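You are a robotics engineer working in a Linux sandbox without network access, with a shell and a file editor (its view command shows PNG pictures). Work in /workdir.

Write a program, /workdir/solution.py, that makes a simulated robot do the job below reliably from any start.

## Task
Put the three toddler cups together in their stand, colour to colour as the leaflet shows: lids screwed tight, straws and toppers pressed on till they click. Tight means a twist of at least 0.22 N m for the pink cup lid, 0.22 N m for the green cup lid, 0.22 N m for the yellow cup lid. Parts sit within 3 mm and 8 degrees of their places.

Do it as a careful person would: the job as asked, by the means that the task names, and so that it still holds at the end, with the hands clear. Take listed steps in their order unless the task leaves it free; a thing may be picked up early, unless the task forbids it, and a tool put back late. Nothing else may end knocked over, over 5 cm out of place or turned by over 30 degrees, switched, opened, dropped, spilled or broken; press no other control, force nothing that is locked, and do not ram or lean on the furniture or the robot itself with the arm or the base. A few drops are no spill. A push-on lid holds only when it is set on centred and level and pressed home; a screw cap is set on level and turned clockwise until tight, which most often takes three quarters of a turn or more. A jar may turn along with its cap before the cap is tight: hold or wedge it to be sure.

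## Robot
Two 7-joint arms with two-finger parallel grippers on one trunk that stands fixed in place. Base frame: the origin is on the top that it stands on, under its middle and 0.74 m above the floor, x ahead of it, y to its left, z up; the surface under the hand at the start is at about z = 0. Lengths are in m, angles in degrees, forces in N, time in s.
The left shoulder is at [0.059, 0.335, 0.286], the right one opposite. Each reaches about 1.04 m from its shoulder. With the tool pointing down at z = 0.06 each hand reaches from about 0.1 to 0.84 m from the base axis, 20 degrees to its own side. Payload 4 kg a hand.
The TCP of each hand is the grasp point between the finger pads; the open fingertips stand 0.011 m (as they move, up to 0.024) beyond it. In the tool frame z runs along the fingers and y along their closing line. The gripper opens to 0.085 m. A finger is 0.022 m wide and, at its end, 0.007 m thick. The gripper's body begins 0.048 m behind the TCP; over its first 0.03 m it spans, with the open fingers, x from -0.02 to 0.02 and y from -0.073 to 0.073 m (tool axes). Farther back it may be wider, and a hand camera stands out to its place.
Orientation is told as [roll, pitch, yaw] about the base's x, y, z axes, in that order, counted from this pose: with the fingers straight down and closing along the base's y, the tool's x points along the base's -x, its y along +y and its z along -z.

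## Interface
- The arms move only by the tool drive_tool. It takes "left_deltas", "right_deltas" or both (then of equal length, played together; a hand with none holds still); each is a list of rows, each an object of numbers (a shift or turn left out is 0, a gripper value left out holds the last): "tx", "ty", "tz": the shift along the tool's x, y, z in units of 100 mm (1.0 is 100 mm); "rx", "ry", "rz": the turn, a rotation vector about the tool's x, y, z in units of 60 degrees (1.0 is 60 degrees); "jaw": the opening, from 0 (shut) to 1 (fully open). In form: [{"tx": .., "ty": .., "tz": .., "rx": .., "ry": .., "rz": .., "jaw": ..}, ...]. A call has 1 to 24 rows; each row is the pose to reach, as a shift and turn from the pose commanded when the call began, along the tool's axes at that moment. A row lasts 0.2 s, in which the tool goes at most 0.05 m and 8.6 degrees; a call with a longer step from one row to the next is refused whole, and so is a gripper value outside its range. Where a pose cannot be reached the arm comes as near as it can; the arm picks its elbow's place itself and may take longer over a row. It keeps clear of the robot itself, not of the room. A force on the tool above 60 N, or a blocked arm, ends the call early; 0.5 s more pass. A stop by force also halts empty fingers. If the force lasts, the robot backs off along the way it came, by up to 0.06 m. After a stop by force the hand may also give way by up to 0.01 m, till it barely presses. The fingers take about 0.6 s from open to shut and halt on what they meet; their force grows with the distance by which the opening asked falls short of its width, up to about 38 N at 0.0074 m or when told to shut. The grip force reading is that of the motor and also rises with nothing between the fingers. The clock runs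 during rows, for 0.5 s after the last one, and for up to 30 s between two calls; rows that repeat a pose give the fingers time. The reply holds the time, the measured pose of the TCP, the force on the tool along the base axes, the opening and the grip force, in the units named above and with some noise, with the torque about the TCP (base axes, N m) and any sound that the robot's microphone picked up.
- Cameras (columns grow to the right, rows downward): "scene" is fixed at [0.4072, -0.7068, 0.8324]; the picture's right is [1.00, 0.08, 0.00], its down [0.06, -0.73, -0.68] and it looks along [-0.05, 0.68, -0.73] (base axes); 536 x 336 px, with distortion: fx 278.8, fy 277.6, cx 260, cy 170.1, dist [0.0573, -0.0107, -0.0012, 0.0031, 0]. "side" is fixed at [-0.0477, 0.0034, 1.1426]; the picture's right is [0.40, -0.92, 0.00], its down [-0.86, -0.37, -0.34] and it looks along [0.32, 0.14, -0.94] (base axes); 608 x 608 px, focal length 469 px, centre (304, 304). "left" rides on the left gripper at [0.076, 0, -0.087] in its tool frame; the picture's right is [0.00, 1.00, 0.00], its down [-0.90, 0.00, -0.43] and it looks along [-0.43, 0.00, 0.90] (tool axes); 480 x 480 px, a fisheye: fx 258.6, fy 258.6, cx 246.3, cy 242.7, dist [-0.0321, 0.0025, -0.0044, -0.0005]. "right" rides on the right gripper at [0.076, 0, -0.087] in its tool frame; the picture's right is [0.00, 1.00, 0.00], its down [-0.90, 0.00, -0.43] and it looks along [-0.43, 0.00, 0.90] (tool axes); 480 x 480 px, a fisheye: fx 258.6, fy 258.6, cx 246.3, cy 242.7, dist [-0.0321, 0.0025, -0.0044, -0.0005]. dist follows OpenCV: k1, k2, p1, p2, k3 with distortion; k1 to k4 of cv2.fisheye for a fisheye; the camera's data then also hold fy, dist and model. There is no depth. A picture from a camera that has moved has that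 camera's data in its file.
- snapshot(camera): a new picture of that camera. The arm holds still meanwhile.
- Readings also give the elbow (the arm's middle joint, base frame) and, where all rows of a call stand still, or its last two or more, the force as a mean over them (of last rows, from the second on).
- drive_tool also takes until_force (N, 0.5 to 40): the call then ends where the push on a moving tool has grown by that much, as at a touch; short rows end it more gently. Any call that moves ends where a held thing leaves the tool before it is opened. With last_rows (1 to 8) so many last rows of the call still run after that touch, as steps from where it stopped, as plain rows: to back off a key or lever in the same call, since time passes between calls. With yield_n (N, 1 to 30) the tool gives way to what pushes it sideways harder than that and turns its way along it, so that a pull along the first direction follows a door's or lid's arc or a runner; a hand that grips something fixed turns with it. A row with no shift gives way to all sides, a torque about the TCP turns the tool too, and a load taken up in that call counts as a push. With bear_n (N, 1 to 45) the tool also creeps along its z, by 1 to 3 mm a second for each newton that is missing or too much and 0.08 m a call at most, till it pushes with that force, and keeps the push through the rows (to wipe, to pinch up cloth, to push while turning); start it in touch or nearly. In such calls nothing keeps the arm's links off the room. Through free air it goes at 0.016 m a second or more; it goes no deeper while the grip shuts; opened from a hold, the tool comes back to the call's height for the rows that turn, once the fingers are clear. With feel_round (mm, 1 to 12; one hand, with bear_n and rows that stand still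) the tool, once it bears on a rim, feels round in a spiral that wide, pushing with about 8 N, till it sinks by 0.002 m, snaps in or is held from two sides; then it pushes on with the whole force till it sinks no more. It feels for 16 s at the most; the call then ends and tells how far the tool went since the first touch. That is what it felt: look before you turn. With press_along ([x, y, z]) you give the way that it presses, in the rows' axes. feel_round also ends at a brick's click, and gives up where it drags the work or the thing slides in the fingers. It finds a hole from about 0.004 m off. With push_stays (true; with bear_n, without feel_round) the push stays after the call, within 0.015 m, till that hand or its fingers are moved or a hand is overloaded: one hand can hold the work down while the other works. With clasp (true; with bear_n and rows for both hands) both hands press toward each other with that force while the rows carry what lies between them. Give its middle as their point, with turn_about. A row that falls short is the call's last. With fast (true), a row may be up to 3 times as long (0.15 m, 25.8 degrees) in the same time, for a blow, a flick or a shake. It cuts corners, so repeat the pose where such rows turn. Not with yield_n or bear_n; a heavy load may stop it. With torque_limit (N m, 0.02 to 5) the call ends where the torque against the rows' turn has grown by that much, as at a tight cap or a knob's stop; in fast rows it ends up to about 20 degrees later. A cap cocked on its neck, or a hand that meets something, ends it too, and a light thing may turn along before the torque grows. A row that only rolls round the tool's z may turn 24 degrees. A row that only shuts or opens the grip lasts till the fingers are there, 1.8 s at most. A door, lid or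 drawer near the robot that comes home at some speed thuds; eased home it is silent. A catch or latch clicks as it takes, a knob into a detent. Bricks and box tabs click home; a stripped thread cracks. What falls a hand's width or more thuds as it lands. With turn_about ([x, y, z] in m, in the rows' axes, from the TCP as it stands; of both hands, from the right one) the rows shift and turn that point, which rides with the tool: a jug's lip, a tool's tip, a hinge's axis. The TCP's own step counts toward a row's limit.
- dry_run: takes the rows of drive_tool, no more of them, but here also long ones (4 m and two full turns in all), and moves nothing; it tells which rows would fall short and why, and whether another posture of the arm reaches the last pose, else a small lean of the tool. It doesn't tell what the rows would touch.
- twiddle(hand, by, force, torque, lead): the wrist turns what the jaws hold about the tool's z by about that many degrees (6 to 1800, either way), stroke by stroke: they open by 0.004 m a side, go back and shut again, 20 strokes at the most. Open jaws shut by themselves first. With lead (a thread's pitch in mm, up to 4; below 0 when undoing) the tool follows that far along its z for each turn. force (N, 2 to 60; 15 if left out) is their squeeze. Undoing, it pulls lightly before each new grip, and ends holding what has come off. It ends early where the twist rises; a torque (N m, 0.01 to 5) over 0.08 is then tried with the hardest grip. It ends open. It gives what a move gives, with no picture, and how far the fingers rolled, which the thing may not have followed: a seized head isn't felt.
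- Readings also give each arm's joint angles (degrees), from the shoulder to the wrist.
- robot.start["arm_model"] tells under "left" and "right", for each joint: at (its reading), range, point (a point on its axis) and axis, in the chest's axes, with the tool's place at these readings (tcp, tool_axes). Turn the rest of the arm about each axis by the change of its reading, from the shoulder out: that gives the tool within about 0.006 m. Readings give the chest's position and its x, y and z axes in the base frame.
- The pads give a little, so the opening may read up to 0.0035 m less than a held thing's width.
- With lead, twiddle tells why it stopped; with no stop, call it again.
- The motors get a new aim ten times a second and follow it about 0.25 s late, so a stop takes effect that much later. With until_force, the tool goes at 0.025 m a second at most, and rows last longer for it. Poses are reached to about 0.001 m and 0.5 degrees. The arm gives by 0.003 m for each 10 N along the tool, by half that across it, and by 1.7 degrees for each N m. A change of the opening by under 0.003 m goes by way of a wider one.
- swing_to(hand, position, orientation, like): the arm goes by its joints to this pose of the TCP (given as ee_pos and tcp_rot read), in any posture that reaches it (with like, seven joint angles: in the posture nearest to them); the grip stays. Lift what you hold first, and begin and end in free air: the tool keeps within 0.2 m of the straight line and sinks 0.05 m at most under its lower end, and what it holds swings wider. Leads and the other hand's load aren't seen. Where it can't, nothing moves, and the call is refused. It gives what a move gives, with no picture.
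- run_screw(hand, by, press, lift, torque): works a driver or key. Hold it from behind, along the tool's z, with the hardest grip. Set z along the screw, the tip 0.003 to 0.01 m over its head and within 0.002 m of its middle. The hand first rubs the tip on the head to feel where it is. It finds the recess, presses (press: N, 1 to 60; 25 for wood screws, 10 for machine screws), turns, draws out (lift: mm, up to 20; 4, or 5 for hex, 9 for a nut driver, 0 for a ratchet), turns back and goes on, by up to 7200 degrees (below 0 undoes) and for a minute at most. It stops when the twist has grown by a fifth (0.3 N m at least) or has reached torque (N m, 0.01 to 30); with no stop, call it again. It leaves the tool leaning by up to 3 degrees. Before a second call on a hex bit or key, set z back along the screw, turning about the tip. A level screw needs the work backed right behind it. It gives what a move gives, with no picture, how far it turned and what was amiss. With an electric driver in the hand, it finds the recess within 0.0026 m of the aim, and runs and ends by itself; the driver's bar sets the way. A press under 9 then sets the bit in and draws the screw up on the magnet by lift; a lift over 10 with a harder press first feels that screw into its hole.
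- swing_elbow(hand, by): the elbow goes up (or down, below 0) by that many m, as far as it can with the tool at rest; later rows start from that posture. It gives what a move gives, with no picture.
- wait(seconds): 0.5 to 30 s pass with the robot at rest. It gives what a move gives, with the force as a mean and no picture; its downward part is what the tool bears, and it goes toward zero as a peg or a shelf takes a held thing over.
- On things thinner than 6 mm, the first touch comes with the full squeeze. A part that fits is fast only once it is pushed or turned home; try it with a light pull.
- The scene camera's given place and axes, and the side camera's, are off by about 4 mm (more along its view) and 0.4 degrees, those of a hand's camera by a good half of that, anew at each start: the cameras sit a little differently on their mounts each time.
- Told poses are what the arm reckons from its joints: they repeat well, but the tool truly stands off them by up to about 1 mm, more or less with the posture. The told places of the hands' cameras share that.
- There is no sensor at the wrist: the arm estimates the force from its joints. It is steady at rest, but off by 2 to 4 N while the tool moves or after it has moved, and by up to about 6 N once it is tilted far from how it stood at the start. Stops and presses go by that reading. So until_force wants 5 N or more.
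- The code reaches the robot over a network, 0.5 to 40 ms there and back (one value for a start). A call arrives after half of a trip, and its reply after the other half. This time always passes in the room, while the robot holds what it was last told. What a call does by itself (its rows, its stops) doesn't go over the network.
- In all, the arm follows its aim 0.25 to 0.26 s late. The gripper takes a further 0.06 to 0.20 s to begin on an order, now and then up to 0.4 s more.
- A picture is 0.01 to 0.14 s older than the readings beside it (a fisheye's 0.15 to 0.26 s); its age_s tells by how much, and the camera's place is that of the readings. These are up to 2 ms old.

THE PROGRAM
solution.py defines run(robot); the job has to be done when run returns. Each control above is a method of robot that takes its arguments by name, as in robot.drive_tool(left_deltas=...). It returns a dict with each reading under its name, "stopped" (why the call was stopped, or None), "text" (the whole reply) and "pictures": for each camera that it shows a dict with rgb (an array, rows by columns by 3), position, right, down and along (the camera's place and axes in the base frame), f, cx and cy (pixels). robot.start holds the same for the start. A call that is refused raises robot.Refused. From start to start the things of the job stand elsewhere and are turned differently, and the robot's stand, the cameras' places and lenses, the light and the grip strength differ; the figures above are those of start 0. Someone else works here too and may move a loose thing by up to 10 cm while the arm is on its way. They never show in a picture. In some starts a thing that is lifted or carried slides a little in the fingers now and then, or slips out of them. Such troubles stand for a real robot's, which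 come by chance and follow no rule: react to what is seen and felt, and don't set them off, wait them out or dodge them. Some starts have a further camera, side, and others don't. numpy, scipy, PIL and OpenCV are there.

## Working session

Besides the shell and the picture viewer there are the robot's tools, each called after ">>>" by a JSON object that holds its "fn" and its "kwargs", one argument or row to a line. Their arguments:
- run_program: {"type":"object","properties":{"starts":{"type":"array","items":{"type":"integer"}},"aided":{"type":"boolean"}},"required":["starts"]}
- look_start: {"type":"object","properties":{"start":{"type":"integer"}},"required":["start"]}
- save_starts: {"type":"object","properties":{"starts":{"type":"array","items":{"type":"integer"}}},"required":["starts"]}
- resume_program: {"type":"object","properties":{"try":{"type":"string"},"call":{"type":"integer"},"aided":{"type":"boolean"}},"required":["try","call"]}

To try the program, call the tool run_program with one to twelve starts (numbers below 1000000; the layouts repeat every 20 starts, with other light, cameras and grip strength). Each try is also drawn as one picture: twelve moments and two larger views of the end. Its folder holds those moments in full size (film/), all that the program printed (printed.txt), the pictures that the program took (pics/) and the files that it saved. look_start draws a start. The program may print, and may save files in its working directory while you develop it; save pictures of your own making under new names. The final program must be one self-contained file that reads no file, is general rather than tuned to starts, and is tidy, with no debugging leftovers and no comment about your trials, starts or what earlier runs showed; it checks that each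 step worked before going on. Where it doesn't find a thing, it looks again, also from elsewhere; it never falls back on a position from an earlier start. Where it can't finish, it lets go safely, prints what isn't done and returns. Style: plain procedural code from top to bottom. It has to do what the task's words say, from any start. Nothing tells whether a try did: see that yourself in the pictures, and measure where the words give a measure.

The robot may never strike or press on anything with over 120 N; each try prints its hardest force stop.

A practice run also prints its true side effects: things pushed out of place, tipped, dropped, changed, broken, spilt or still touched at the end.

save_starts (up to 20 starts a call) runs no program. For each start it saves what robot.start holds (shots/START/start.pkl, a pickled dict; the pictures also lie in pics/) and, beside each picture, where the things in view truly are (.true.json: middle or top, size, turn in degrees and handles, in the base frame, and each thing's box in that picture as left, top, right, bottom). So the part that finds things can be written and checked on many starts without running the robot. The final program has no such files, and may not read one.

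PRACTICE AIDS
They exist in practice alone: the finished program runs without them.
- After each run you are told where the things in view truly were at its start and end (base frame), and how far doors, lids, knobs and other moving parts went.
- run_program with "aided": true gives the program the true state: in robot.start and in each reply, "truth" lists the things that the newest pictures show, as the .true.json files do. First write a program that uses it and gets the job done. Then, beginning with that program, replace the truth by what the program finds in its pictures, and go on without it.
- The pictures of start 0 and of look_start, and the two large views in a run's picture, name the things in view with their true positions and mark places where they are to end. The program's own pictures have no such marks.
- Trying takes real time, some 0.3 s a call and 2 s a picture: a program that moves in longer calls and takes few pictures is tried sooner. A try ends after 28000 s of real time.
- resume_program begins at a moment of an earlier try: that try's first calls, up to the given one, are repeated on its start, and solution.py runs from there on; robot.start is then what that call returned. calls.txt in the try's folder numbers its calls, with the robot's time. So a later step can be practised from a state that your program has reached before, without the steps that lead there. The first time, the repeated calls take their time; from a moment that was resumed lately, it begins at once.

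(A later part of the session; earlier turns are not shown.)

```bash
cd /workdir && cat src/k_job.py; cat dev/wrap.py dev/load.py dev/build.py dev/sub.py dev/flt.sh
```

```text
# ---------------------------------------------------------------- handling a part

def reach_in(hand, tcp, axes):
    """Goes the last stretch along the fingers."""
    for back, step in ((STAND_OFF, .015), (.012, .01), (0, .004)):
        if not is_near(hand, tcp - back * axes[:, 2], axes, .001, .5):
            if drive(hand, tcp - back * axes[:, 2], axes, step, until_force=10)["stopped"]:
                raise RuntimeError("the fingers met something")
    align(hand, tcp, axes)


def let_go(hand, opening):
    """Opens the fingers and draws them back along themselves."""
    set_opening(hand, opening)
    for part in world["parts"]:
        if part["holder"] == hand:
            part.update(pose=held_pose(part), holder=None)
    tcp, axes = tool_pose(hand)
    drive(hand, tcp - STAND_OFF * axes[:, 2], axes, .012)
    if opening < PEEP:
        set_opening(hand, PEEP)


def come_up_to(part, goal, lift):
    """Looks at a part from two sides and ends before it; returns the plan for carrying it, or None."""
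    views, score = [], 0
    for _ in range(8):
        plan = part["pose"] and plan_carry(part, goal, lift)
        if not plan:
            return None
        hand, stance = plan["hand"], plan["pick"]
        tcp, axes = tool_on(part["pose"], plan["grip"]["in hand"], stance["closing"])
        before, middle = tcp - STAND_OFF * axes[:, 2], middle_of(part["kind"], part["pose"])
        if len(views) == 2 and score > LEAST_MATCH and is_near(hand, before, axes, .008, 6):
            return plan
        part["hand"] = hand
        ready(hand, max(stance["opening"], PEEP))
        spot = not views and viewpoint(hand, part, middle, axes, stance["joints"], .3 * (not is_upright(part["pose"])))
        go(hand, *(spot or (before, axes, stance["joints"])))
        views = views[-1:] + [look(hand)]
        if any(it is part for it in refresh(views[-1], middle)):
            views = []
        else:
            score = measure(part, views)
            views = views if score > LEAST_MATCH else []
    raise RuntimeError("its place stays unsure")


def pick_up(part, goal, lift):
    """Takes a part in a grip that suits the goal; returns the stance for the goal, or None."""
    plan = come_up_to(part, goal, lift)
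    if not plan:
        return None
    hand, grip, stance, up = plan["hand"], plan["grip"], plan["pick"], lift_for(part)
    ready(hand, stance["opening"])
    reach_in(hand, *tool_on(part["pose"], grip["in hand"], stance["closing"]))
    set_opening(hand, 0)
    if abs(opening_of(hand) - grip["width"]) > .004:
        let_go(hand, stance["opening"])
        raise RuntimeError("the fingers missed it")
    tcp, axes = tool_pose(hand)
    foot, axis = (part["pose"][0] - tcp) @ axes, part["pose"][1] @ axes
    part.update({"holder": hand, "pose": None, "width": opening_of(hand), "clicked": False,
                 "in hand": (foot * [1, 0, 1], unit(axis * [1, 0, 1]))})
    if rise(hand, up, until_force=12)["stopped"]:
        raise RuntimeError("it is caught on something")
    return plan["put"]


def is_held(part):
    return opening_of(part["holder"]) > .6 * part["width"]


def press_down(part, lowest, force):
    """Lowers a held part slowly until it bears or its foot is at this height."""
    for _ in range(3):
        way = held_pose(part)[0][2] - lowest
        if rise(part["holder"], -min(way, .024), .001, until_force=force)["stopped"] or way <= .024:
            return


def insert(part, closing):
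    """Lowers a part that hangs over its seat into it; whether it went home."""
    hand, kind, seat = part["holder"], part["kind"], seat_of(part)[0]
    align(hand, *tool_on((at_height(seat, HOVER[kind]), UP), part["in hand"], closing))
    tcp, axes = tool_on((at_height(seat, ENTRY[kind] + .004), UP), part["in hand"], closing)
    if drive(hand, tcp, axes, .005, until_force=8)["stopped"]:
        return False
    align(hand, tcp, axes)
    for force in (7, 8, 10):
        press_down(part, seat[2] - .007, force)
        height = held_pose(part)[0][2]
        if part["clicked"] or (kind not in CLICKING and height < seat[2] + HOME_WITHIN[kind]):
            return part["clicked"] or height > seat[2] - .005
        if force < 10 and height > ENTRY[kind] - .004:
            command("drive_tool", **{hand + "_deltas": [{"tz": 0.}]}, bear_n=7, feel_round=3,
                    press_along=(-UP @ axes).tolist())
    return False


def hang_over_seat(part, stance):
    """Carries a part over its seat, measuring both on the way; returns the stance as corrected."""
    hand, lift = part["holder"], HOVER[part["kind"]] - seat_of(part)[0][2]
    tcp, axes = tool_on(seat_of(part), part["in hand"], stance["closing"])
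    mouth = at_height(seat_of(part)[0], MOUTH[part["kind"]])
    spot, views = viewpoint(hand, beneath(part), mouth, axes, stance["joints"]), []
    for _ in range(5):
        go(hand, *(spot or (tcp + lift * UP, axes, stance["joints"])))
        views = views[-1:] + [look(hand)]
        if not is_held(part):
            raise RuntimeError("it has slipped out of the fingers")
        if measure_in_hand(part, views[-1]) < .15 and spot:
            raise RuntimeError("it can't be made out in the fingers")
        if measure_seat(part, views):
            part["seat missed"] = 0
        elif len(views) == 2:
            part["seat missed"] += 1
            raise RuntimeError("its seat isn't where it was")
        stance = plan_put(part, seat_of(part), lift, stance["joints"])
        tcp, axes = tool_on(seat_of(part), part["in hand"], stance["closing"])
        if not spot and len(views) == 2 and is_near(hand, tcp + lift * UP, axes, .008, 6):
            return stance
        spot = None
    raise RuntimeError("it won't hang steady over its seat")


def put_in_stand(part, stance):
    hand = part["holder"]
    for _ in range(3):
        stance = hang_over_seat(part, stance)
        if insert(part, stance["closing"]):
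            break
        rise(hand, HOVER[part["kind"]] - held_pose(part)[0][2])
    else:
        raise RuntimeError("it won't go in")
    let_go(hand, stance["opening"])
    part.update(pose=(at_height(part["pose"][0], seat_of(part)[0][2]), UP), seated=True)
    if not is_seen_seated(part, hand):
        part.update(pose=None, seated=False)
        raise RuntimeError("it isn't seen in its seat")


def resting_places(kind, tilt, point):
    """Poses on roomy, level places that both arms can work at, the nearest to a point first."""
    spots = level_grid(np.arange(.2, .47, .02), np.arange(-.4, .45, .02), .006).reshape(-1, 3)
    cylinders, boxes, spheres = obstacles()
    raised = [box for box in boxes if box[0][2] + box[1][2] > TRAY_FLOOR + .001]
    room = distance(spots, (cylinders, raised, spheres)) * (spots[:, 1] > world["corner"][1] + .1)
    cost = .3 * norm(spots - point) + .2 * np.abs(spots[:, 1]) - 3 * np.minimum(room, .09)
    chosen = []
    for k in np.argsort(cost):
        if room[k] > .045 and len(chosen) < 6 and all(norm(spots[k] - spot) > .05 for spot in chosen):
            chosen.append(spots[k])
    return [resting(kind, spot, tilt, azimuth) for spot in chosen for azimuth in range(0, 360, 45 if tilt else 360)]


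def put_down(part, goal, stance):
    hand = part["holder"]
    for _ in range(2):
        tcp, axes = tool_on(goal, part["in hand"], stance["closing"])
        go(hand, tcp + LIFT * UP, axes, stance["joints"])
        measure_in_hand(part, look(hand))
        stance = plan_put(part, goal, LIFT, stance["joints"])
        tcp, axes = tool_on(goal, part["in hand"], stance["closing"])
        if is_near(hand, tcp + LIFT * UP, axes, .01, 8):
            break
    if not drive(hand, tcp + .006 * UP, axes, .005, until_force=7)["stopped"]:
        drive(hand, tcp - .001 * UP, axes, .001, until_force=5)
    let_go(hand, stance["opening"])


def relay(part):
    """Lays a part down where, and turned so that, it can be taken for the stand."""
    kind, start, seat = part["kind"], part["pose"], seat_of(part)
    tilt = min(RESTS[kind][:2], key=lambda rest: abs(rest - angle_between(start[1], UP)))
    options = []
    for goal in resting_places(kind, tilt, start[0]) if plan_carry(part, start, LIFT) else ():
        second = plan_carry({**part, "pose": goal}, seat, HOVER[kind] - seat[0][2])
        first = second and plan_carry(part, goal, LIFT)
        if first:
            options.append((first["cost"] + second["cost"], goal))
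        if len(options) == 5:
            break
    goal = min(options, key=lambda option: option[0])[1] if options else None
    stance = goal and pick_up(part, goal, LIFT)
    if not stance:
        world["doubted"].append(middle_of(kind, start))
        raise RuntimeError("there is no way to take hold of it")
    put_down(part, goal, stance)


def set_aside(part):
    """Puts a part that is still held down in a free place, at worst by dropping it from just above."""
    hand = part["holder"]
    if hand_clearance(hand_shape(hand), *tool_pose(hand), obstacles(hand)) < .003:
        rise(hand, max(.02, HOVER[part["kind"]] - held_pose(part)[0][2]), until_force=12)
    for tilt in RESTS[part["kind"]][:2]:
        for goal in resting_places(part["kind"], tilt, tool_pose(hand)[0]):
            if stances(hand, part["kind"], goal, part, LIFT, obstacles(hand)):
                put_down(part, goal, plan_put(part, goal, LIFT, joints_of(hand)))
                return
    spot = resting_places(part["kind"], 0, tool_pose(hand)[0])[0][0]
    go(hand, spot + .15 * UP, leaning(0, 0))
    rise(hand, .002 - hand_clearance(hand_shape(hand), *tool_pose(hand), obstacles(hand)), .005, until_force=6)
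    let_go(hand, min(part["width"] + .02, FULL_OPENING))


# ---------------------------------------------------------------- screwing a lid on

def roll_room(hand, way, most, lid):
    """How far the hand can roll about its axis, clockwise (1) or back (-1)."""
    tcp, axes = tool_pose(hand)
    angles = np.arange(4, most + 1, 4.)
    room = hand_clearance(hand_spheres(LID_OPENING), tcp, axes @ spin(2, np.radians(way * angles)),
                          obstacles(hand, lid))
    free = (room > .001) & (way * SIDE[hand] * joints_of(hand)[6] + angles < 135)
    return 4. * np.cumprod(free).sum()


def plan_screwing(lid):
    """Stances for one hand over the lid and for the other one round the cup."""
    cup, best = part_of("cup", lid["colour"]), None
    turning = next(grip for grip in grips_of("lid") if grip["lean"] == 0)
    holds = [grip for grip in grips_of("cup", CUP_WAIST) if 45 <= grip["lean"] <= 75 and grip["cost"] < 2]
    for hand in HANDS:
        over = stances(hand, "lid", lid["pose"], turning, 0, obstacles(hand, lid, parked(other(hand))[2]))
        if not over:
            continue
        cost = over["cost"] + .3 * np.abs(SIDE[hand] * over["joints"][:, 6] - 30) + 30 * (hand != lid["hand"])
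        cost += 100 * lid["failed with"].count(hand)
        for i in [i for i in np.argsort(cost) if abs(over["joints"][i, 2]) < 45 and abs(over["joints"][i, 4]) < 90][:30]:
            if best and cost[i] + 60 > best["cost"]:
                break
            swept = [obstacles(other(hand), cup, over["joints"][i] + np.eye(7)[6] * SIDE[hand] * angle)
                     for angle in (0, TIGHTENING_STROKE)]
            things = *swept[0][:2], np.r_[swept[0][2], swept[1][2]]
            for grip in holds:
                beside = stances(other(hand), "cup", cup["pose"], grip, 0, things)
                if beside and (not best or cost[i] + beside["cost"].min() < best["cost"]):
                    best = {"hand": hand, "cost": cost[i] + beside["cost"].min(), "turning": turning, "holding": grip,
                            "over": stance_at(over, i), "beside": stance_at(beside, beside["cost"].argmin())}
    if not best:
        raise RuntimeError("the cup can't be held while its lid is turned")
    return best


def straddle(hand, lid, plan):
    """Looks at a lid from just above and lowers the open fingers round it."""
    views = [look(hand)]
    measure_stand(views)
    if not measure_stack(lid, views):
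        raise RuntimeError("the lid isn't on its cup")
    height, tilt = lid_offset(lid, views)
    if not lid["turned"] and (height > LID_SET_ON + .004 or tilt > 6):
        lid.update(seated=False, pose=None)
        raise RuntimeError("the lid isn't level on its cup")
    reach_in(hand, *tool_on((at_height(lid["pose"][0], SEATED["lid"] + .004), UP), plan["turning"]["in hand"],
                            plan["over"]["closing"]))


def run_down(hand, lid):
    """Turns a lid down its thread in long strokes, pressing lightly."""
    tcp, axes = tool_pose(hand)
    back = roll_room(hand, -1, 96, lid)
    room = back + roll_room(hand, 1, 124 - back, lid)
    if room < TIGHTENING_STROKE:
        raise RuntimeError("there is no room to turn the lid")
    count = int(np.ceil(RUN_DOWN / room))
    lid["turned"] = True
    for stroke in range(count):
        roll(hand, -RUN_DOWN / count if stroke else -back, 20)
        align(hand, tcp, axes @ spin(2, np.radians(-back)), 1)
        set_opening(hand, 0)
        if abs(opening_of(hand) - HOLDS["lid"][0][2]) > .004:
            raise RuntimeError("the fingers missed the lid")
        roll(hand, RUN_DOWN / count, 12, bear_n=7)
        set_opening(hand, LID_OPENING)
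    lid["pose"] = at_height(lid["pose"][0], SEATED["lid"]), UP


def twists_felt(hand):
    """The twist about the upright that the turning hand and the holding hand feel."""
    return np.array([world["readings"][hand + "_torque"][2], -world["readings"][other(hand) + "_torque"][2]])


def tighten(hand):
    """Turns a lid on in small steps while the other hand holds its cup; returns the twist reached."""
    tcp, axes = tool_pose(hand)
    for _ in range(20):
        set_opening(hand, 0)
        unloaded, twist, turned = twists_felt(hand), 0, 0
        while twist < TIGHT and turned < TIGHTENING_STROKE:
            step = 2 if twist > .1 or not turned else 4
            roll(hand, step, 1)
            turned, twist = turned + step, np.min(twists_felt(hand) - unloaded)
        set_opening(hand, LID_OPENING)
        if twist > TIGHT_ENOUGH:
            break
        align(hand, tcp, axes)
    return twist


def screw_on(lid):
    """Runs a lid down its thread, then holds the cup with the other hand and turns the lid tight."""
    plan = plan_screwing(lid)
    hand, holder, over, beside = plan["hand"], other(plan["hand"]), plan["over"], plan["beside"]
    lid["hand"] = hand
    ready(hand, LID_OPENING)
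    tcp, axes = tool_on(lid["pose"], plan["turning"]["in hand"], over["closing"])
    go(hand, tcp + STAND_OFF * UP, axes, over["joints"])
    if not lid["turned"]:
        straddle(hand, lid, plan)
        run_down(hand, lid)
        rise(hand, STAND_OFF)
    views = [look(hand)]
    measure_stand(views)
    measure_stack(lid, views)

    ready(holder, beside["opening"])
    waist, waist_axes = tool_on(part_of("cup", lid["colour"])["pose"], plan["holding"]["in hand"], beside["closing"])
< truncated lines 321-427 >
... None, "brief": []}
np.set_printoptions(precision=4, suppress=True, linewidth=200)
def _say(*a):
    if DBG["log"] is None: DBG["log"] = open("log.txt", "w")
    builtins.print(f"[{DBG['n']} {world['readings']['time_s']:.0f}s]", *a, file=DBG["log"], flush=True)
def print(*a):
    _say("PRINT", *a); builtins.print(f"[{DBG['n']} {world['readings']['time_s']:.0f}s]", " ".join(map(str, a))[:110])
_command = command
def command(name, **a):
    DBG["n"] += 1
    robot = world["robot"]; box = {}
    class Spy:
        Refused = robot.Refused
        def __getattr__(self, k):
            def f(**kw):
                try: box["r"] = getattr(robot, k)(**kw)
                except robot.Refused as e:
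                    _say("REFUSED", k, str(e)[:200]); DBG["n"] -= REFUSED_UNCOUNTED; raise
                return box["r"]
            return f
    world["robot"] = Spy()
    try: return _command(name, **a)
    finally:
        world["robot"] = robot
        r = box.get("r")
        if r:
            slim = {k: v for k, v in r.items() if k not in ("pictures",)}
            DBG["calls"].append((DBG["n"], name, a, slim))
            if name == "snapshot" and "rgb" in r["pictures"][a["camera"]]:
                with open(f"pic_{DBG['n']:04d}.pkl", "wb") as f:
                    pickle.dump((a["camera"], r["pictures"][a["camera"]], {k: v for k, v in world["readings"].items() if k != "pictures"}, r.get("truth")), f)
            if r.get("truth"): DBG["truth"] = r["truth"]
            heard = re.findall(r"heard[^\n]*", r["text"])
            h = a.get("hand") or ("left" if "left_deltas" in a else "right")
            opts = {k: v for k, v in a.items() if k in ("bear_n", "feel_round", "until_force", "torque_limit")}
            if r.get("stopped") or heard or "feel_round" in a:
                _say("  cmd", name, h, opts, "stopped:", r.get("stopped"), heard, "pos", r.get(h + "_ee_pos"), "F", r.get(h + "_ft_force"), r["text"][-400:].replace("\n", " ") if "feel_round" in a else "")
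def _truth(part, pose):
    if pose is None: return ""
    names = {"boot": "boot", "cup": "toddler", "seal": "seal", "lid": "lid", "straw": "drinking", "topper": "topper"}
    m = middle_of(part["kind"], pose)
    T = [t for t in DBG["truth"] if names[part["kind"]] in t["name"] and norm(np.array(t["centre"]) - m) < .04]
    if not T: return "no truth"
    t = min(T, key=lambda t: norm(np.array(t["centre"]) - m))
    return f"err {np.round((m - t['centre']) * 1000, 1)} tilt {angle_between(pose[1], UP):.1f}/{t['tilt']}"
def _wrap(name, before=None, after=None):
    f = globals()[name]
    def g(*a, **k):
        if before: before(*a, **k)
        t0 = time.process_time(); r = f(*a, **k)
        if after: DBG["cpu"] = time.process_time() - t0; after(r, *a, **k)
        return r
    globals()[name] = g
def _nm(p): return p["colour"] + " " + p["kind"]
def _dump(tag):
    w = {k: v for k, v in world.items() if k != "robot"}
    w["readings"] = {k: v for k, v in w["readings"].items() if k != "pictures"}
    pickle.dump(w, open(f"world_{DBG['n']:04d}_{tag}.pkl", "wb"))
_scores = [0]
_wrap("close_fit", after=lambda r, *a, **k: _scores.append(r[1]))
_wrap("fit", before=lambda p: (_dump("fit"), _say("=== FIT", _nm(p), "try", p["tries"], None if p["pose"] is None else (middle_of(p["kind"], p["pose"]), p["pose"][1]))))
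_wrap("screw_on", before=lambda p: (_dump("screw"), _say("--- SCREW", _nm(p))))
_wrap("put_in_stand", before=lambda p, s: _dump("put"))
_wrap("relay", before=lambda p: _say("--- RELAY", _nm(p)))
_wrap("inspect", before=lambda p: _say("--- INSPECT", _nm(p)))
_wrap("set_aside", before=lambda p: _say("--- SET ASIDE", _nm(p)))
_wrap("survey", before=lambda: _say("--- SURVEY"))
_wrap("take_stock", after=lambda r, v: _say("stock", f"cpu {DBG['cpu']:.0f}", world["stand"], " ".join(f"{p['colour'][0]}{p['kind']}:" + ("MISSING" if p["pose"] is None else f"{p.get('score', 0):.2f}t{angle_between(p['pose'][1], UP):.0f}") for p in loose_parts())))
_wrap("calibrate", after=lambda r, h, v: _say("calibrate", h, world["mount"][h] * 1000, world["stand"]))
def _plan(r, p, *a, **k):
    if r: _say("plan", r["hand"], f"cost {r['cost']:.0f} lean {np.degrees(np.arctan2(r['grip']['in hand'][1][0], -r['grip']['in hand'][1][2])):.0f} w {r['grip']['width']} open {r['pick']['opening']:.3f}/{r['put']['opening']:.3f} cpu {DBG['cpu']:.1f}")
    else: _say("plan NONE", f"cpu {DBG['cpu']:.1f}")
_wrap("plan_carry", after=_plan)
_wrap("route", after=lambda r, h, g, m, *a: (r is None or len(r) > 1 or DBG["cpu"] > 3) and _say("route", h, m, r and len(r), f"cpu {DBG['cpu']:.1f}"))
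_wrap("measure", after=lambda r, p, v: _say("measure", len(v), f"score {r:.2f}", middle_of(p["kind"], p["pose"]), _truth(p, p["pose"])))
_wrap("refresh", after=lambda r, v, pt: r and _say("GONE", [(_nm(p), p["pose"] and middle_of(p["kind"], p["pose"])) for p in r]))
_wrap("measure_in_hand", before=lambda p, v: DBG.update(was=p["in hand"]), after=lambda r, p, v: _say("in hand", f"score {r:.2f} w {opening_of(p['holder']):.4f}", "CHANGED" if DBG["was"] is not p["in hand"] else "", np.round(1000 * (p["in hand"][0] - DBG["was"][0]), 1), f"{angle_between(p['in hand'][1], DBG['was'][1]):.1f}", _truth(p, held_pose(p))))
_wrap("measure_stack", after=lambda r, p, v: _say("stack", _nm(p), r, f"score {_scores[-1]:.2f}", p["pose"][0], "off ring", np.round(1000 * (p["pose"][0] - ring_place(p["colour"], 0))[:2], 1), _truth(p, p["pose"])))
_wrap("measure_seat", after=lambda r, p, v: _say("seat", r, seat_of(p)[0], _truth(beneath(p), beneath(p)["pose"]) if beneath(p) else ""))
_wrap("lid_offset", after=lambda r, p, v: _say("lid offset", f"{r[0]:.4f} tilt {r[1]:.1f}", _truth(p, (at_height(p["pose"][0], r[0]), UP))))
_wrap("measure_stand", after=lambda r, v: _say("stand", r, world["stand"]))
_wrap("insert", after=lambda r, p, *a: _say("insert", r, "foot", held_pose(p)[0], "F", world["readings"][p["holder"] + "_ft_force"]))
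_wrap("set_opening", after=lambda r, h, o: o == 0 and _say("gripped", h, opening_of(h), world["readings"][h + "_grip_force"], "F", world["readings"][h + "_ft_force"]))
_wrap("plan_screwing", after=lambda r, l: _say("screw plan", r["hand"], f"cost {r['cost']:.0f} cpu {DBG['cpu']:.0f}", r["over"]["joints"].round(), r["beside"]["joints"].round()))
_wrap("tighten", after=lambda r, h: _say("tighten", r))
_wrap("roll", after=lambda r, h, d, s, **k: (k or s == 1) and _say("roll", h, round(d), k, "z", r[h + "_ee_pos"][2], "T", r[h + "_torque"][2], r[other(h) + "_torque"][2], "F", r[h + "_ft_force"], "j", np.round(r[h + "_joint angles"]).astype(int)))
_run = run
def run(robot):
    try:
        if STATE:
            def restore(start):
                w = pickle.loads(zlib.decompress(base64.b64decode(STATE))); w.pop("readings")
                fresh = world["parts"]
                for p, q in zip(fresh, w.pop("parts")):
                    p.update(q)
                    if not p["done"]: p.update({"tries": 0, "failed with": []})
                world.update(w); world["current"] = None
            globals()["get_bearings"] = restore
        _run(robot)
    except BaseException:
        builtins.print(traceback.format_exc()[-900:]); _say(traceback.format_exc())
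    finally:
        _dump("end"); _say("END", f"cpu {time.process_time():.0f}")
        pickle.dump(DBG["calls"], open("calls.pkl", "wb"))
import sys,glob,pickle,time; sys.path.insert(0,'/workdir/dev')
for f in sorted(glob.glob('/workdir/src/*.py')): exec(compile(open(f).read(),f,'exec'))
from mont import mont
from data import survey
np.set_printoptions(precision=4,suppress=True,linewidth=170)
def load_views(s):
    d=survey(s); world.clear(); world['mount']={h:np.zeros(6) for h in HANDS}
    world['gains']={h:np.median([white_balance(p['rgb']) for p in d['pics'] if p['hand']==h and p['tag']=='survey'],0).astype(np.float32) for h in HANDS}
    V=[]; world['lever']={h:np.array([0,-.031,-.1112]) for h in HANDS}
    for p in d['pics']:
        h=p['hand']
        if h+'_ee_pos' not in p['read']:
            M=np.array([[0,1,0],[-.90267,0,-.43034],[-.43034,0,.90267]]); A=camera_axes(p)
            p['read']={h+'_ee_pos':p['position']-world['lever'][h]@A,h+'_tcp_rot':Rotation.from_matrix(A.T@M@FINGERS_DOWN).as_euler('xyz',degrees=True),h+'_width':.085}
        v=make_view(p['hand'],p,p['read']); v['tag']=p['tag']; v['read']=p['read']; V.append(v)
    return d,V
def u8(x): return np.clip(x,0,255).astype(np.uint8)
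def rect(v,o,ex,ey,w,h,res,gain=1,step=None):
    a,b=np.meshgrid(np.arange(int(w/res)+1)*res-w/2,np.arange(int(h/res)+1)*res-h/2)
    X=np.array(o,float)+a[...,None]*np.array(ex)+b[...,None]*np.array(ey)
    im=u8(cv2.remap(v['rgb'],project(v,X).astype(np.float32),None,cv2.INTER_CUBIC)*gain).copy()
    if step:
        o2=im.copy()
        for k in range(-int(w/2/step),int(w/2/step)+1):
            x=int(round((k*step+w/2)/res)); cv2.line(o2,(x,0),(x,im.shape[0]),(0,0,255) if k else (255,0,0),1); cv2.putText(im,str(int(round(k*step*1000))),(x+2,12),0,0.35,(255,0,0))
        for k in range(-int(h/2/step),int(h/2/step)+1):
            y=int(round((k*step+h/2)/res)); cv2.line(o2,(0,y),(im.shape[1],y),(0,0,255) if k else (255,0,0),1); cv2.putText(im,str(int(round(-k*step*1000))),(2,y-2),0,0.35,(255,0,0))
        im=cv2.addWeighted(im,0.7,o2,0.3,0)
    return im
def calibrated(s):
    d,V=load_views(s); world['stand']=find_stand([v for v in V if v['tag']=='survey'])
    for h in HANDS:
        R=[v for v in V if v['hand']==h]
        if any(v['tag']=='calib' for v in R): calibrate(h,R)
    return d,V
def cloud(V):
    sift=cv2.SIFT_create(contrastThreshold=.015); F=[sift.detectAndCompute(cv2.resize(u8(v['rgb']),None,fx=2,fy=2),u8(cv2.resize(v['clear'],None,fx=2,fy=2))) for v in V]; out=[]
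    def rays(v,px):
        n=(px-v['centre'])/v['focal']; rd=norm(n); t=rd.copy(); k=v['dist']
        for _ in range(8): t=rd/(1+t**2*(k[0]+t**2*(k[1]+t**2*(k[2]+t**2*k[3]))))
        return np.c_[n/rd[:,None]*np.sin(t)[:,None],np.cos(t)]@v['axes']
    for i in range(len(V)):
        for j in range(i):
            if not .05<norm(V[i]['eye']-V[j]['eye'])<.3: continue
            M=[m for m,n in cv2.BFMatcher().knnMatch(F[i][1],F[j][1],k=2) if m.distance<.7*n.distance]
            if not M: continue
            a=rays(V[i],np.array([F[i][0][m.queryIdx].pt for m in M])/2-.25); b=rays(V[j],np.array([F[j][0][m.trainIdx].pt for m in M])/2-.25)
            w=V[j]['eye']-V[i]['eye']; n=np.cross(a,b); t=np.sum(np.cross(w,b)*n,1)/np.sum(n*n,1); ok=(np.abs(unit(n)@w)<.0015)&(t>0)&(norm(n)>.15)
            out.append((V[i]['eye']+a*t[:,None])[ok])
    return np.concatenate(out)
def overlay(v,items,size=None,n=260,gain=1,c=None):
    kind,pose=items[0][:2]; c=middle_of(kind,pose) if c is None else c; uv=project(v,c); half=(size or max(length_of(kind),.06)*1.35)/2/norm(c-v['eye'])*v['focal'][0]; k=n/2/half
    M=np.array([[k,0,n/2-k*uv[0]],[0,k,n/2-k*uv[1]]]); im=u8(cv2.warpAffine(v['rgb']*gain,M,(n,n),flags=cv2.INTER_CUBIC)).copy()
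    for it in items:
        p,nm,b=outline(it[0],it[1],v,*it[2:])
        for q,bb in zip(project(v,p),b):
            x,y=M@[*q,1]
            if abs(x)<1e4 and abs(y)<1e4: cv2.circle(im,(int(round(x*16)),int(round(y*16))),12,(0,0,255) if bb else (255,0,0),-1,cv2.LINE_AA,4)
    return im
def kind_of(name):
    for k,n in (('boot','boot'),('cup','toddler'),('seal','seal'),('lid','lid'),('straw','drinking'),('topper','topper')):
        if n in name: break
    else: return None,None
    c=[c for c in COLOURS if c in name]+[{'r':'pink','f':'green','c':'yellow'}.get(name[0])]
    return k,c[0]
def loadpic(f,h='right'):
    P=pickle.load(open(f,'rb')); world.setdefault('mount',{h:np.zeros(6) for h in HANDS}); world['gains']={h:white_balance(P['rgb']).astype(np.float32)}; return make_view(P,h)
import re,os
def wfile(run,n):
    fs=sorted(glob.glob(f'{run}/world_*.pkl')); ok=[f for f in fs if int(re.search(r'world_(\d+)',f).group(1))<=n]
    return (ok or fs)[-1 if ok else 0]
def setworld(run,n):
    world.clear(); world.update(pickle.load(open(wfile(run,n),'rb')))
def pic(run,n,w=True):
    if w: setworld(run,n)
    h,P,r,T=pickle.load(open(f'{run}/pic_{n:04d}.pkl','rb')); v=make_view(h,P,r); v['truth']=T; v['n']=n; world['readings']=r
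    return v
def picnums(run): return sorted(int(f[-8:-4]) for f in glob.glob(f'{run}/pic_*.pkl'))
def truth_of(v,kind,near):
    T=[t for t in v['truth'] or [] if kind_of(t['name'])[0]==kind]
    t=min(T,key=lambda t:norm(np.array(t['centre'])-near),default=None)
    return t if t and norm(np.array(t['centre'])-near)<.04 else None
def sheet(ims,out,cols,labels=None):
    ims=[i.copy() for i in ims]; h=max(i.shape[0] for i in ims); w=max(i.shape[1] for i in ims); S=np.zeros((h*-(-len(ims)//cols),w*cols,3),np.uint8)
    for k,i in enumerate(ims):
        if labels: cv2.putText(i,str(labels[k]),(3,14),0,.45,(0,0,0),3); cv2.putText(i,str(labels[k]),(3,14),0,.45,(255,255,0),1)
        S[k//cols*h:k//cols*h+i.shape[0],k%cols*w:k%cols*w+i.shape[1]]=i
    cv2.imwrite(out,S[...,::-1])
def survey_of(name):
    """views, truth"""
    if isinstance(name,int):
        d,V=load_views(name); V=[v for v in V if v['tag']=='survey']; world['stand']=find_stand(V); find_room(V); T=d['truth']
    else:
        first=int(re.search(r'world_(\d+)',sorted(glob.glob(name+'/world_*'))[0]).group(1))
        N=[n for n in picnums(name) if n<=first]; V=[pic(name,n) for n in N]; T={}
        for v in V:
            for t in v['truth'] or []: T[t['name'],round(t['centre'][0],2),round(t['centre'][1],2)]=t
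        T=list(T.values()); V=V[:12]
    world['parts']=[dict(kind=k,colour=c,pose=None,seated=False,holder=None) for k in STEPS for c in COLOURS]
    return V,T
"""build.py [final | debug [world.pkl]]"""
import sys,glob,base64,zlib,re
src="\n\n\n".join(open(f).read().strip("\n") for f in sorted(glob.glob('/workdir/src/*.py')))+"\n"
if sys.argv[1]=='debug':
    state,n='',0
    if len(sys.argv)>2:
        state=base64.b64encode(zlib.compress(open(sys.argv[2],'rb').read())).decode(); n=int(re.search(r'world_(\d+)',sys.argv[2]).group(1)); print('resume at call',n)
    src+=f"\nSTATE={state!r}\nCALL0={n}\nREFUSED_UNCOUNTED=0\n"+open('/workdir/dev/wrap.py').read()
open('/workdir/solution.py','w').write(src); compile(src,'solution.py','exec'); print(len(src.splitlines()),'lines')
def sub(f,a,b):
    s=open(f).read(); assert s.count(a)==1,(f,a[:80],s.count(a)); open(f,'w').write(s.replace(a,b))
def cut(f,a,b,new):
    s=open(f).read(); assert s.count(a)==1,(f,a,s.count(a)); i=s.index(a); j=s.index(b,i+1) if b else len(s); open(f,'w').write(s[:i]+new+s[j:])
#!/bin/bash
f=$1/log.txt; [ -f $f ] || f=$1/printed.txt
grep "^\[\|^The\|^Not\|^All\|^Stop\|^A view\|Trace\|Error" $f | grep -v "plan \(left\|right\)" | sed 's/stopped: stopped in row \([0-9]*\) ([a-z]* hand): /r\1 /; s/the force on the tool changed by as much as was asked; the commanded pose now lies on the row.s line[^\[]*/TOUCH /; s/the commanded pose is now the measured one//; s/cmd drive_tool//' | cut -c1-${2:-175}
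```

```bash
cd /workdir && sed -n 312,430p src/k_job.py; head -8 dev/wrap.py
```

```text
        straddle(hand, lid, plan)
        run_down(hand, lid)
        rise(hand, STAND_OFF)
    views = [look(hand)]
    measure_stand(views)
    measure_stack(lid, views)

    ready(holder, beside["opening"])
    waist, waist_axes = tool_on(part_of("cup", lid["colour"])["pose"], plan["holding"]["in hand"], beside["closing"])
    go(holder, waist - STAND_OFF * waist_axes[:, 2], waist_axes, beside["joints"])
    reach_in(holder, waist, waist_axes)
    set_opening(holder, 0)
    if abs(opening_of(holder) - plan["holding"]["width"]) > .004:
        raise RuntimeError("the fingers missed the cup")
    go(hand, tcp + STAND_OFF * UP, axes, over["joints"])
    straddle(hand, lid, plan)
    twist = tighten(hand)

    rise(hand, STAND_OFF)
    views = [look(hand)]
    park(hand)
    let_go(holder, beside["opening"])
    height, tilt = lid_offset(lid, views + [look(holder)])
    if twist < TIGHT_ENOUGH or abs(height - SEATED["lid"]) > .003 or tilt > 6:
        raise RuntimeError("the lid doesn't come tight and level")


# ---------------------------------------------------------------- the job

def fit(part):
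    """Takes a part from where it lies to its place in the stand."""
    if world["unsure"] or part["pose"] is None:
        survey()
    if part["seat missed"] > 1 and beneath(part):
        beneath(part).update(seated=False, done=False, pose=None, turned=False)
        part["seat missed"] = 0
        raise RuntimeError("the part beneath it is missing")
    if part["clicked"] and part["pose"] and norm(part["pose"][0] - seat_of(part)[0]) < .006:
        part.update(pose=seat_of(part), seated=True)
    if not part["seated"]:
        lift = HOVER[part["kind"]] - seat_of(part)[0][2]
        stance = pick_up(part, seat_of(part), lift)
        for remedy in (inspect, relay):
            if not stance and part["pose"]:
                remedy(part)
                stance = pick_up(part, seat_of(part), lift)
        if not stance:
            raise RuntimeError("it can't be found or reached")
        put_in_stand(part, stance)
    if part["kind"] == "lid":
        screw_on(part)
    part["done"] = True


def attempt(step, *arguments):
    """Runs a step; tells what went wrong, and whether it worked."""
    try:
        step(*arguments)
    except (RuntimeError, world["robot"].Refused) as trouble:
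        part = world["current"]
        print(f"{part['colour']} {part['kind']}:" if part else "Setback:", trouble)
        return False
    return True


def free_hand(hand):
    """Opens a hand that is close to something, and draws it back."""
    if hand_clearance(hand_spheres(opening_of(hand)), *tool_pose(hand), obstacles(hand)) < .01:
        let_go(hand, min(opening_of(hand) + .012, FULL_OPENING))


def recover():
    """Empties and frees both hands after a setback."""
    for part in world["parts"]:
        for _ in range(3):
            if part["holder"] and is_held(part):
                attempt(set_aside, part)
        if part["holder"]:
            if is_held(part):
                attempt(let_go, part["holder"], min(part["width"] + .012, FULL_OPENING))
            part.update(holder=None, pose=None)
    for hand in sorted(HANDS, key=lambda hand: tool_pose(hand)[1][2, 2]):
        attempt(free_hand, hand)
    world["unsure"] = True


def next_part():
    """The next part in the leaflet's order, leaving awkward ones till the end of their step."""
    waiting = [part for part in world["parts"]
               if not part["done"] and part["tries"] < TRIES and (not beneath(part) or beneath(part)["done"])]
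    return min(waiting, default=None, key=lambda part: (STEPS.index(part["kind"]), part["tries"], not part["pose"]))


def run(robot):
    parts = [{"kind": kind, "colour": colour, "pose": None, "holder": None, "hand": None, "seated": False,
              "clicked": False, "turned": False, "done": False, "tries": 0, "seat missed": 0, "failed with": []}
             for kind in STEPS for colour in COLOURS]
    world.update(robot=robot, readings=robot.start, parts=parts, current=None, unsure=False, surveys=0, doubted=[],
                 gains={}, lever={}, mount={hand: np.zeros(6) for hand in HANDS})
    if attempt(get_bearings, robot.start) or attempt(get_bearings, robot.start):
        while part := next_part():
            world["current"] = part
            part["tries"] += 1
            if not attempt(fit, part):
                part["failed with"].append(part["hand"])
                recover()
    world["current"] = None
    for hand in HANDS:
        attempt(park, hand)
    left = [f"{part['colour']} {part['kind']}" for part in parts if not part["done"]]
    print("Not done: " + ", ".join(left) if left else "All three cups are together.")


# ======================================================= DEV WRAPPER
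import pickle, time, traceback, re, copy, base64, zlib, builtins
DBG = {"n": CALL0, "truth": {}, "calls": [], "log": None, "brief": []}
np.set_printoptions(precision=4, suppress=True, linewidth=200)
def _say(*a):
    if DBG["log"] is None: DBG["log"] = open("log.txt", "w")
```

```bash
cd /workdir && dev/flt.sh runs/018_start8 200 | head -150
```

```text
[44 71s] route right 0.02 2 cpu 0.2
[48 93s] calibrate right [ 1.7072  0.4976  2.1072  4.4129 -2.016  -0.9675] [  0.317    0.1541 273.5528]
[48 93s] route right 0.02 None cpu 0.8
[48 93s] route right 0.012 3 cpu 1.0
[60 170s] calibrate left [-1.1302  0.3618  2.7669  0.2695 -4.3245 -1.4158] [  0.317    0.1534 273.4069]
[60 170s] stand True [  0.317    0.1537 273.4346]
[60 170s] stock cpu 23 [  0.317    0.1537 273.4346] pboot:0.94t0 gboot:0.90t0 yboot:0.96t0 pcup:0.92t0 gcup:0.90t0 ycup:0.82t0 pseal:0.51t80 gseal:0.41t76 yseal:0.29t81 plid:0.87t0 glid:0.91t0 ylid:0.
[60 170s] === FIT pink boot try 1 (array([0.1888, 0.2631, 0.0168]), array([0., 0., 1.]))
[62 207s] route right 0.02 2 cpu 0.1
[66 214s] measure 1 score 0.96 [0.1882 0.2631 0.0168] err [ 0.2  0.1 -0.2] tilt 0.0/0
[69 218s] measure 2 score 0.93 [0.188  0.2632 0.0168] err [ 0.   0.2 -0.2] tilt 0.0/0
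[75 227s] gripped right 0.058 27.8 F [0.1, 0.9, -0.5]
[79 233s] in hand score 0.95 w 0.0580  [0. 0. 0.] 0.0 err [-0.7  0.2  0.1] tilt 0.1/0
[79 233s] stand True [  0.3166   0.1538 273.457 ]
[79 233s] seat True [0.3106 0.2536 0.014 ] 
[82 236s] in hand score 0.91 w 0.0580  [0. 0. 0.] 0.0 err [ 0.4  0.6 -0.5] tilt 0.1/1
[82 236s] stand True [  0.3166   0.1538 273.4571]
[82 236s] seat True [0.3106 0.2536 0.014 ] 
[90 250s]    right {'until_force': 7} r22 TOUCH [] pos [0.3108, 0.2545, 0.0493] F [0.2, 1.2, 0.7] 
[90 250s] insert True foot [0.3106 0.2541 0.0145] F [0.2, 1.2, 0.7]
[94 254s] stack pink boot True score 0.75 [0.3104 0.254  0.014 ] off ring [-0.3  0.5] err [-0.6  1.  -1.2] tilt 0.0/0
[94 254s] === FIT green boot try 1 (array([0.2716, 0.4293, 0.0208]), array([0., 0., 1.]))
[94 254s] route right 0.02 2 cpu 0.1
[100 267s] measure 1 score 0.92 [0.2707 0.429  0.0208] err [-0.3 -0.  -0.2] tilt 0.0/0
[103 270s] measure 2 score 0.92 [0.2707 0.429  0.0208] err [-0.3 -0.  -0.2] tilt 0.0/0
[109 280s] gripped left 0.058 27.5 F [0.1, 0.3, 2.1]
[110 282s] route left 0.02 2 cpu 0.2
[114 289s] in hand score 0.97 w 0.0580  [0. 0. 0.] 0.0 err [ 0.  -0.5  0.1] tilt 0.1/0
[114 289s] stand True [  0.3162   0.1534 273.6807]
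[114 289s] seat True [0.3162 0.1534 0.014 ] 
[117 292s] in hand score 0.97 w 0.0580  [0. 0. 0.] 0.0 err [-0.4 -0.3 -0. ] tilt 0.1/0
[117 292s] stand True [  0.3162   0.1534 273.6866]
[117 292s] seat True [0.3162 0.1534 0.014 ] 
[125 304s]    left {'until_force': 7} r19 TOUCH [] pos [0.3194, 0.1542, 0.0518] F [1.8, 0.7, 1.4] 
[125 304s] insert True foot [0.316  0.1533 0.0148] F [1.8, 0.7, 1.4]
[129 308s] stack green boot True score 0.97 [0.3159 0.1535 0.014 ] off ring [-0.3  0.1] err [-0.1 -0.5 -1.2] tilt 0.0/0
[129 308s] === FIT yellow boot try 1 (array([0.3007, 0.5702, 0.0208]), array([0., 0., 1.]))
[129 308s] route left 0.02 2 cpu 0.2
[133 316s] measure 1 score 0.95 [0.2998 0.5698 0.0208] err [-0.2 -0.2 -0.2] tilt 0.0/0
[136 320s] measure 2 score 0.94 [0.2997 0.5699 0.0208] err [-0.3 -0.1 -0.2] tilt 0.0/0
[142 329s] gripped left 0.058 27.7 F [-2.4, 1.4, 1.8]
[143 332s] route left 0.02 3 cpu 1.6
[148 343s] in hand score 0.89 w 0.0580  [0. 0. 0.] 0.0 err [ 0.1 -0.   0.4] tilt 0.1/0
[148 343s] stand True [  0.3165   0.1542 273.6805]
[148 343s] seat True [0.3229 0.0544 0.014 ] 
[148 343s] route left 0.02 2 cpu 0.2
[152 348s] in hand score 0.84 w 0.0580  [0. 0. 0.] 0.0 err [-0.2 -0.5  0. ] tilt 0.1/0
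[152 348s] stand True [  0.3165   0.1542 273.6805]
[152 348s] seat True [0.3229 0.0544 0.014 ] 
[158 357s]    left {'until_force': 7} r13 TOUCH [] pos [0.3224, 0.0544, 0.058] F [-2.7, 0.1, 0.4] 
[159 360s]    left {'bear_n': 7, 'feel_round': 3} r1 it sank and bears again, or is held from two sides;  [] pos [0.3218, 0.0541, 0.0496] F [-0.7, 1.4, 0.4] 2] right_elbow: [-0.0009, -0.314, 0.7022] l
[160 362s]    left {'until_force': 8} r5 TOUCH [] pos [0.322, 0.0541, 0.0496] F [-0.8, 1.7, -0.7] 
[160 362s] insert True foot [0.3223 0.0541 0.0149] F [-0.8, 1.7, -0.7]
[164 366s] stack yellow boot True score 0.68 [0.3224 0.0541 0.014 ] off ring [-0.4 -0.3] err [ 0.4  0.1 -1.2] tilt 0.0/0
[164 366s] === FIT pink cup try 1 (array([0.3731, 0.44  , 0.051 ]), array([0., 0., 1.]))
[165 368s] route left 0.02 2 cpu 0.2
[169 374s] measure 1 score 0.87 [0.3745 0.4411 0.051 ] err [ 1.5  1.1 -1. ] tilt 0.0/0
[169 374s] route left 0.02 2 cpu 0.1
[173 379s] measure 2 score 0.88 [0.3725 0.4403 0.051 ] err [-0.5  0.3 -1. ] tilt 0.0/0
[180 390s] gripped left 0.0507 27.8 F [0.1, 2.2, 1.3]
[184 396s] in hand score 0.91 w 0.0507  [0. 0. 0.] 0.0 err [-0.4  0.2 -0.8] tilt 0.2/0
[184 396s] stand True [  0.3169   0.1536 273.7314]
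[184 396s] stack pink boot True score 0.81 [0.3107 0.2535 0.014 ] off ring [0.3 0.1] err [-0.3  0.5 -1.2] tilt 0.0/0
[184 396s] seat True [0.3107 0.2535 0.018 ] err [-0.3  0.5 -1.2] tilt 0.0/0
[187 400s] in hand score 0.87 w 0.0507  [0. 0. 0.] 0.0 err [-0.6  0.4 -0.8] tilt 0.2/0
[187 400s] stand True [  0.3169   0.1536 273.7313]
[187 400s] stack pink boot True score 0.82 [0.3108 0.2533 0.014 ] off ring [ 0.4 -0. ] err [-0.2  0.3 -1.2] tilt 0.0/0
[187 400s] seat True [0.3108 0.2533 0.018 ] err [-0.2  0.3 -1.2] tilt 0.0/0
[196 417s]    left {'until_force': 7} r13 TOUCH [] pos [0.3111, 0.2533, 0.0955] F [-0.9, 0.1, 1.7] 
[196 417s] insert True foot [0.311  0.2534 0.0184] F [-0.9, 0.1, 1.7]
[200 421s] stack pink cup True score 0.88 [0.3108 0.2532 0.018 ] off ring [ 0.4 -0.2] err [-0.2  0.2 -1. ] tilt 0.0/0
[200 421s] === FIT green cup try 1 (array([0.4019, 0.5741, 0.051 ]), array([0., 0., 1.]))
[200 421s] route left 0.02 2 cpu 0.1
[204 428s] measure 1 score 0.94 [0.4013 0.5738 0.051 ] err [-0.7 -0.2 -1. ] tilt 0.0/0
[204 428s] route left 0.02 2 cpu 0.1
[208 433s] measure 2 score 0.90 [0.4013 0.5739 0.051 ] err [-0.7 -0.1 -1. ] tilt 0.0/0
[214 442s] gripped left 0.0515 27.7 F [0.4, 0.5, 1.4]
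[215 444s] route left 0.02 2 cpu 1.2
[219 453s] in hand score 0.80 w 0.0515  [0. 0. 0.] 0.0 err [-0.2  0.5 -0.1] tilt 0.1/0
[219 453s] stand True [  0.3171   0.1535 273.3747]
[219 453s] stack green boot True score 0.92 [0.3163 0.1537 0.014 ] off ring [-0.8  0.2] err [ 0.3 -0.3 -1.2] tilt 0.0/0
[219 453s] seat True [0.3163 0.1537 0.018 ] err [ 0.3 -0.3 -1.2] tilt 0.0/0
[222 456s] in hand score 0.90 w 0.0515  [0. 0. 0.] 0.0 err [-0.7  0.4 -1. ] tilt 0.1/0
[222 456s] stand True [  0.3171   0.1535 273.3593]
[222 456s] stack green boot True score 0.91 [0.3164 0.1536 0.014 ] off ring [-0.8  0.1] err [ 0.4 -0.4 -1.2] tilt 0.0/0
[222 456s] seat True [0.3164 0.1536 0.018 ] err [ 0.4 -0.4 -1.2] tilt 0.0/0
[231 473s]    left {'until_force': 7} r13 TOUCH [] pos [0.3171, 0.1532, 0.0952] F [0.4, 1.5, -0.7] 
[231 473s] insert True foot [0.3169 0.1533 0.0183] F [0.4, 1.5, -0.7]
[235 477s] stack green cup True score 0.80 [0.3167 0.1528 0.018 ] off ring [-0.4 -0.7] err [-0.3 -0.2 -1. ] tilt 0.0/0
[235 477s] === FIT yellow cup try 1 (array([0.5386, 0.6069, 0.047 ]), array([0., 0., 1.]))
[235 477s] route left 0.02 3 cpu 0.9
[240 497s] measure 1 score 0.78 [0.5385 0.6065 0.047 ] err [ 0.5 -0.5 -1. ] tilt 0.0/0
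[240 497s] route left 0.02 2 cpu 0.2
[244 504s] measure 2 score 0.79 [0.5385 0.6065 0.047 ] err [ 0.5 -0.5 -1. ] tilt 0.0/0
[250 513s] gripped left 0.052 27.7 F [-1.3, 0.6, -1.1]
[251 516s] route left 0.02 3 cpu 2.8
[256 528s] in hand score 0.84 w 0.0520  [0. 0. 0.] 0.0 err [-0.  -0.5 -0.6] tilt 0.0/0
[256 528s] stand True [  0.3167   0.153  273.3726]
[256 528s] stack yellow boot True score 0.61 [0.3219 0.0537 0.014 ] off ring [-0.7  0.5] err [-0.1 -0.3 -1.2] tilt 0.0/0
[256 528s] seat True [0.3219 0.0537 0.018 ] err [-0.1 -0.3 -1.2] tilt 0.0/0
[256 528s] route left 0.02 2 cpu 0.3
[260 534s] in hand score 0.78 w 0.0520  [0. 0. 0.] 0.0 err [-0.9 -0.7 -0.3] tilt 0.0/0
[260 534s] stand True [  0.3167   0.153  273.3726]
[260 534s] stack yellow boot True score 0.62 [0.3219 0.0538 0.014 ] off ring [-0.7  0.5] err [-0.1 -0.2 -1.2] tilt 0.0/0
[260 534s] seat True [0.3219 0.0538 0.018 ] err [-0.1 -0.2 -1.2] tilt 0.0/0
[269 551s]    left {'until_force': 7} r13 TOUCH [] pos [0.3245, 0.0554, 0.0973] F [-0.2, 1.7, 1.1] 
[269 551s] insert True foot [0.3216 0.0537 0.0183] F [-0.2, 1.7, 1.1]
[273 555s] stack yellow cup True score 0.81 [0.3211 0.0537 0.018 ] off ring [-1.5  0.4] err [-0.9 -0.3 -1. ] tilt 0.0/0
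[273 555s] === FIT pink seal try 1 (array([ 0.4822, -0.2208,  0.017 ]), array([0.3998, 0.9002, 0.1727]))
[274 559s] route left 0.02 2 cpu 0.3
[278 568s] measure 1 score 0.72 [ 0.4815 -0.2218  0.0172] err [-0.5  0.2 -1.8] tilt 81.5/83
[281 574s] measure 2 score 0.71 [ 0.4814 -0.2224  0.0187] err [-0.6 -0.4 -0.3] tilt 82.7/83
[289 587s] gripped left 0.014 27.2 F [-0.3, 2.0, -0.1]
[290 590s] route left 0.02 2 cpu 0.7
[294 599s] in hand score 0.18 w 0.0143  [0. 0. 0.] 0.0 err [-3.7 -0.4  0.5] tilt 0.2/6
[294 599s] stand False [  0.3167   0.153  273.3726]
[294 599s] stack pink cup True score 0.51 [0.3105 0.2576 0.018 ] off ring [-0.3  4.7] err [-1.5 -2.4 -1. ] tilt 0.0/0
[294 599s] seat True [0.3105 0.2576 0.029 ] err [-1.5 -2.4 -1. ] tilt 0.0/0
[297 602s] in hand score 0.21 w 0.0143  [0. 0. 0.] 0.0 err [-3.7 -0.3 -0.1] tilt 0.2/5
[297 602s] stand False [  0.3167   0.153  273.3726]
[297 602s] stack pink cup True score 0.73 [0.313  0.2622 0.018 ] off ring [2.1 9.3] err [ 1.   2.2 -1. ] tilt 0.0/0
[297 602s] seat True [0.313  0.2622 0.029 ] err [ 1.   2.2 -1. ] tilt 0.0/0
[305 616s]    left {'until_force': 7} r10 TOUCH [] pos [0.3053, 0.2486, 0.1373] F [0.0, 0.4, 0.6] 
[306 633s]    left {'bear_n': 7, 'feel_round': 3} stopped: None [] pos [0.3048, 0.2461, 0.1343] F [-2.2, 0.8, 5.9] 5, 0.17] right_width: 0.0759 right_grip_force: 0.1 right_joint angles: [-19.9, -8.6, 
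[307 635s]    left {'until_force': 8} r5 TOUCH [] pos [0.3048, 0.2468, 0.1345] F [-3.6, 0.3, 0.6] 
[307 635s] insert True foot [0.3123 0.2618 0.029 ] F [-3.6, 0.3, 0.6]
[312 640s] stack pink seal True score 0.57 [0.312  0.2604 0.029 ] off ring [1.2 7.5] err [ 0.   1.4 -0.8] tilt 0.0/0
[312 640s] === FIT green seal try 1 (array([ 0.1762, -0.2093,  0.0165]), array([0.3897, 0.8878, 0.245 ]))
[312 640s] route left 0.02 2 cpu 0.2
[318 656s] GONE [('pink lid', array([-0.076 , -0.2135,  0.018 ]))]
[318 656s] measure 1 score 0.06 [ 0.1757 -0.2087  0.0164] no truth
[320 659s] measure 1 score 0.08 [ 0.176  -0.2084  0.0164] no truth
[322 663s] measure 1 score 0.09 [ 0.1749 -0.2084  0.0165] no truth
[325 667s] GONE [('green seal', None), ('yellow lid', None)]
[325 667s] PRINT green seal: it can't be found or reached
[325 667s] === FIT yellow seal try 1 (array([0.1548, 0.6135, 0.0162]), array([0.2037, 0.9651, 0.1645]))
[325 667s] --- SURVEY
[365 729s] stand True [  0.3154   0.1608 271.8948]
[365 729s] stock cpu 22 [  0.3154   0.1608 271.8948] gseal:0.46t75 yseal:0.25t78 plid:0.76t0 glid:0.73t0 ylid:0.83t0 pstraw:0.58t99 gstraw:0.77t0 ystraw:0.62t103 ptopper:0.73t0 gtopper:0.90t0 ytopper:
[365 729s] plan NONE cpu 1.1
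[365 729s] --- INSPECT yellow seal
[369 768s] route left 0.02 2 cpu 0.2
[373 774s] route left 0.02 2 cpu 0.3
[378 792s] route left 0.02 2 cpu 0.2
[382 801s] GONE [('yellow seal', array([0.5064, 0.3823, 0.0117]))]
[382 801s] plan NONE cpu 1.1
[382 801s] --- RELAY yellow seal
[382 801s] plan NONE cpu 1.2
[382 801s] PRINT yellow seal: there is no way to take hold of it
[382 801s] === FIT green seal try 2 (array([ 0.0185, -0.126 ,  0.0181]), array([0.6005, 0.7571, 0.2571]))
```

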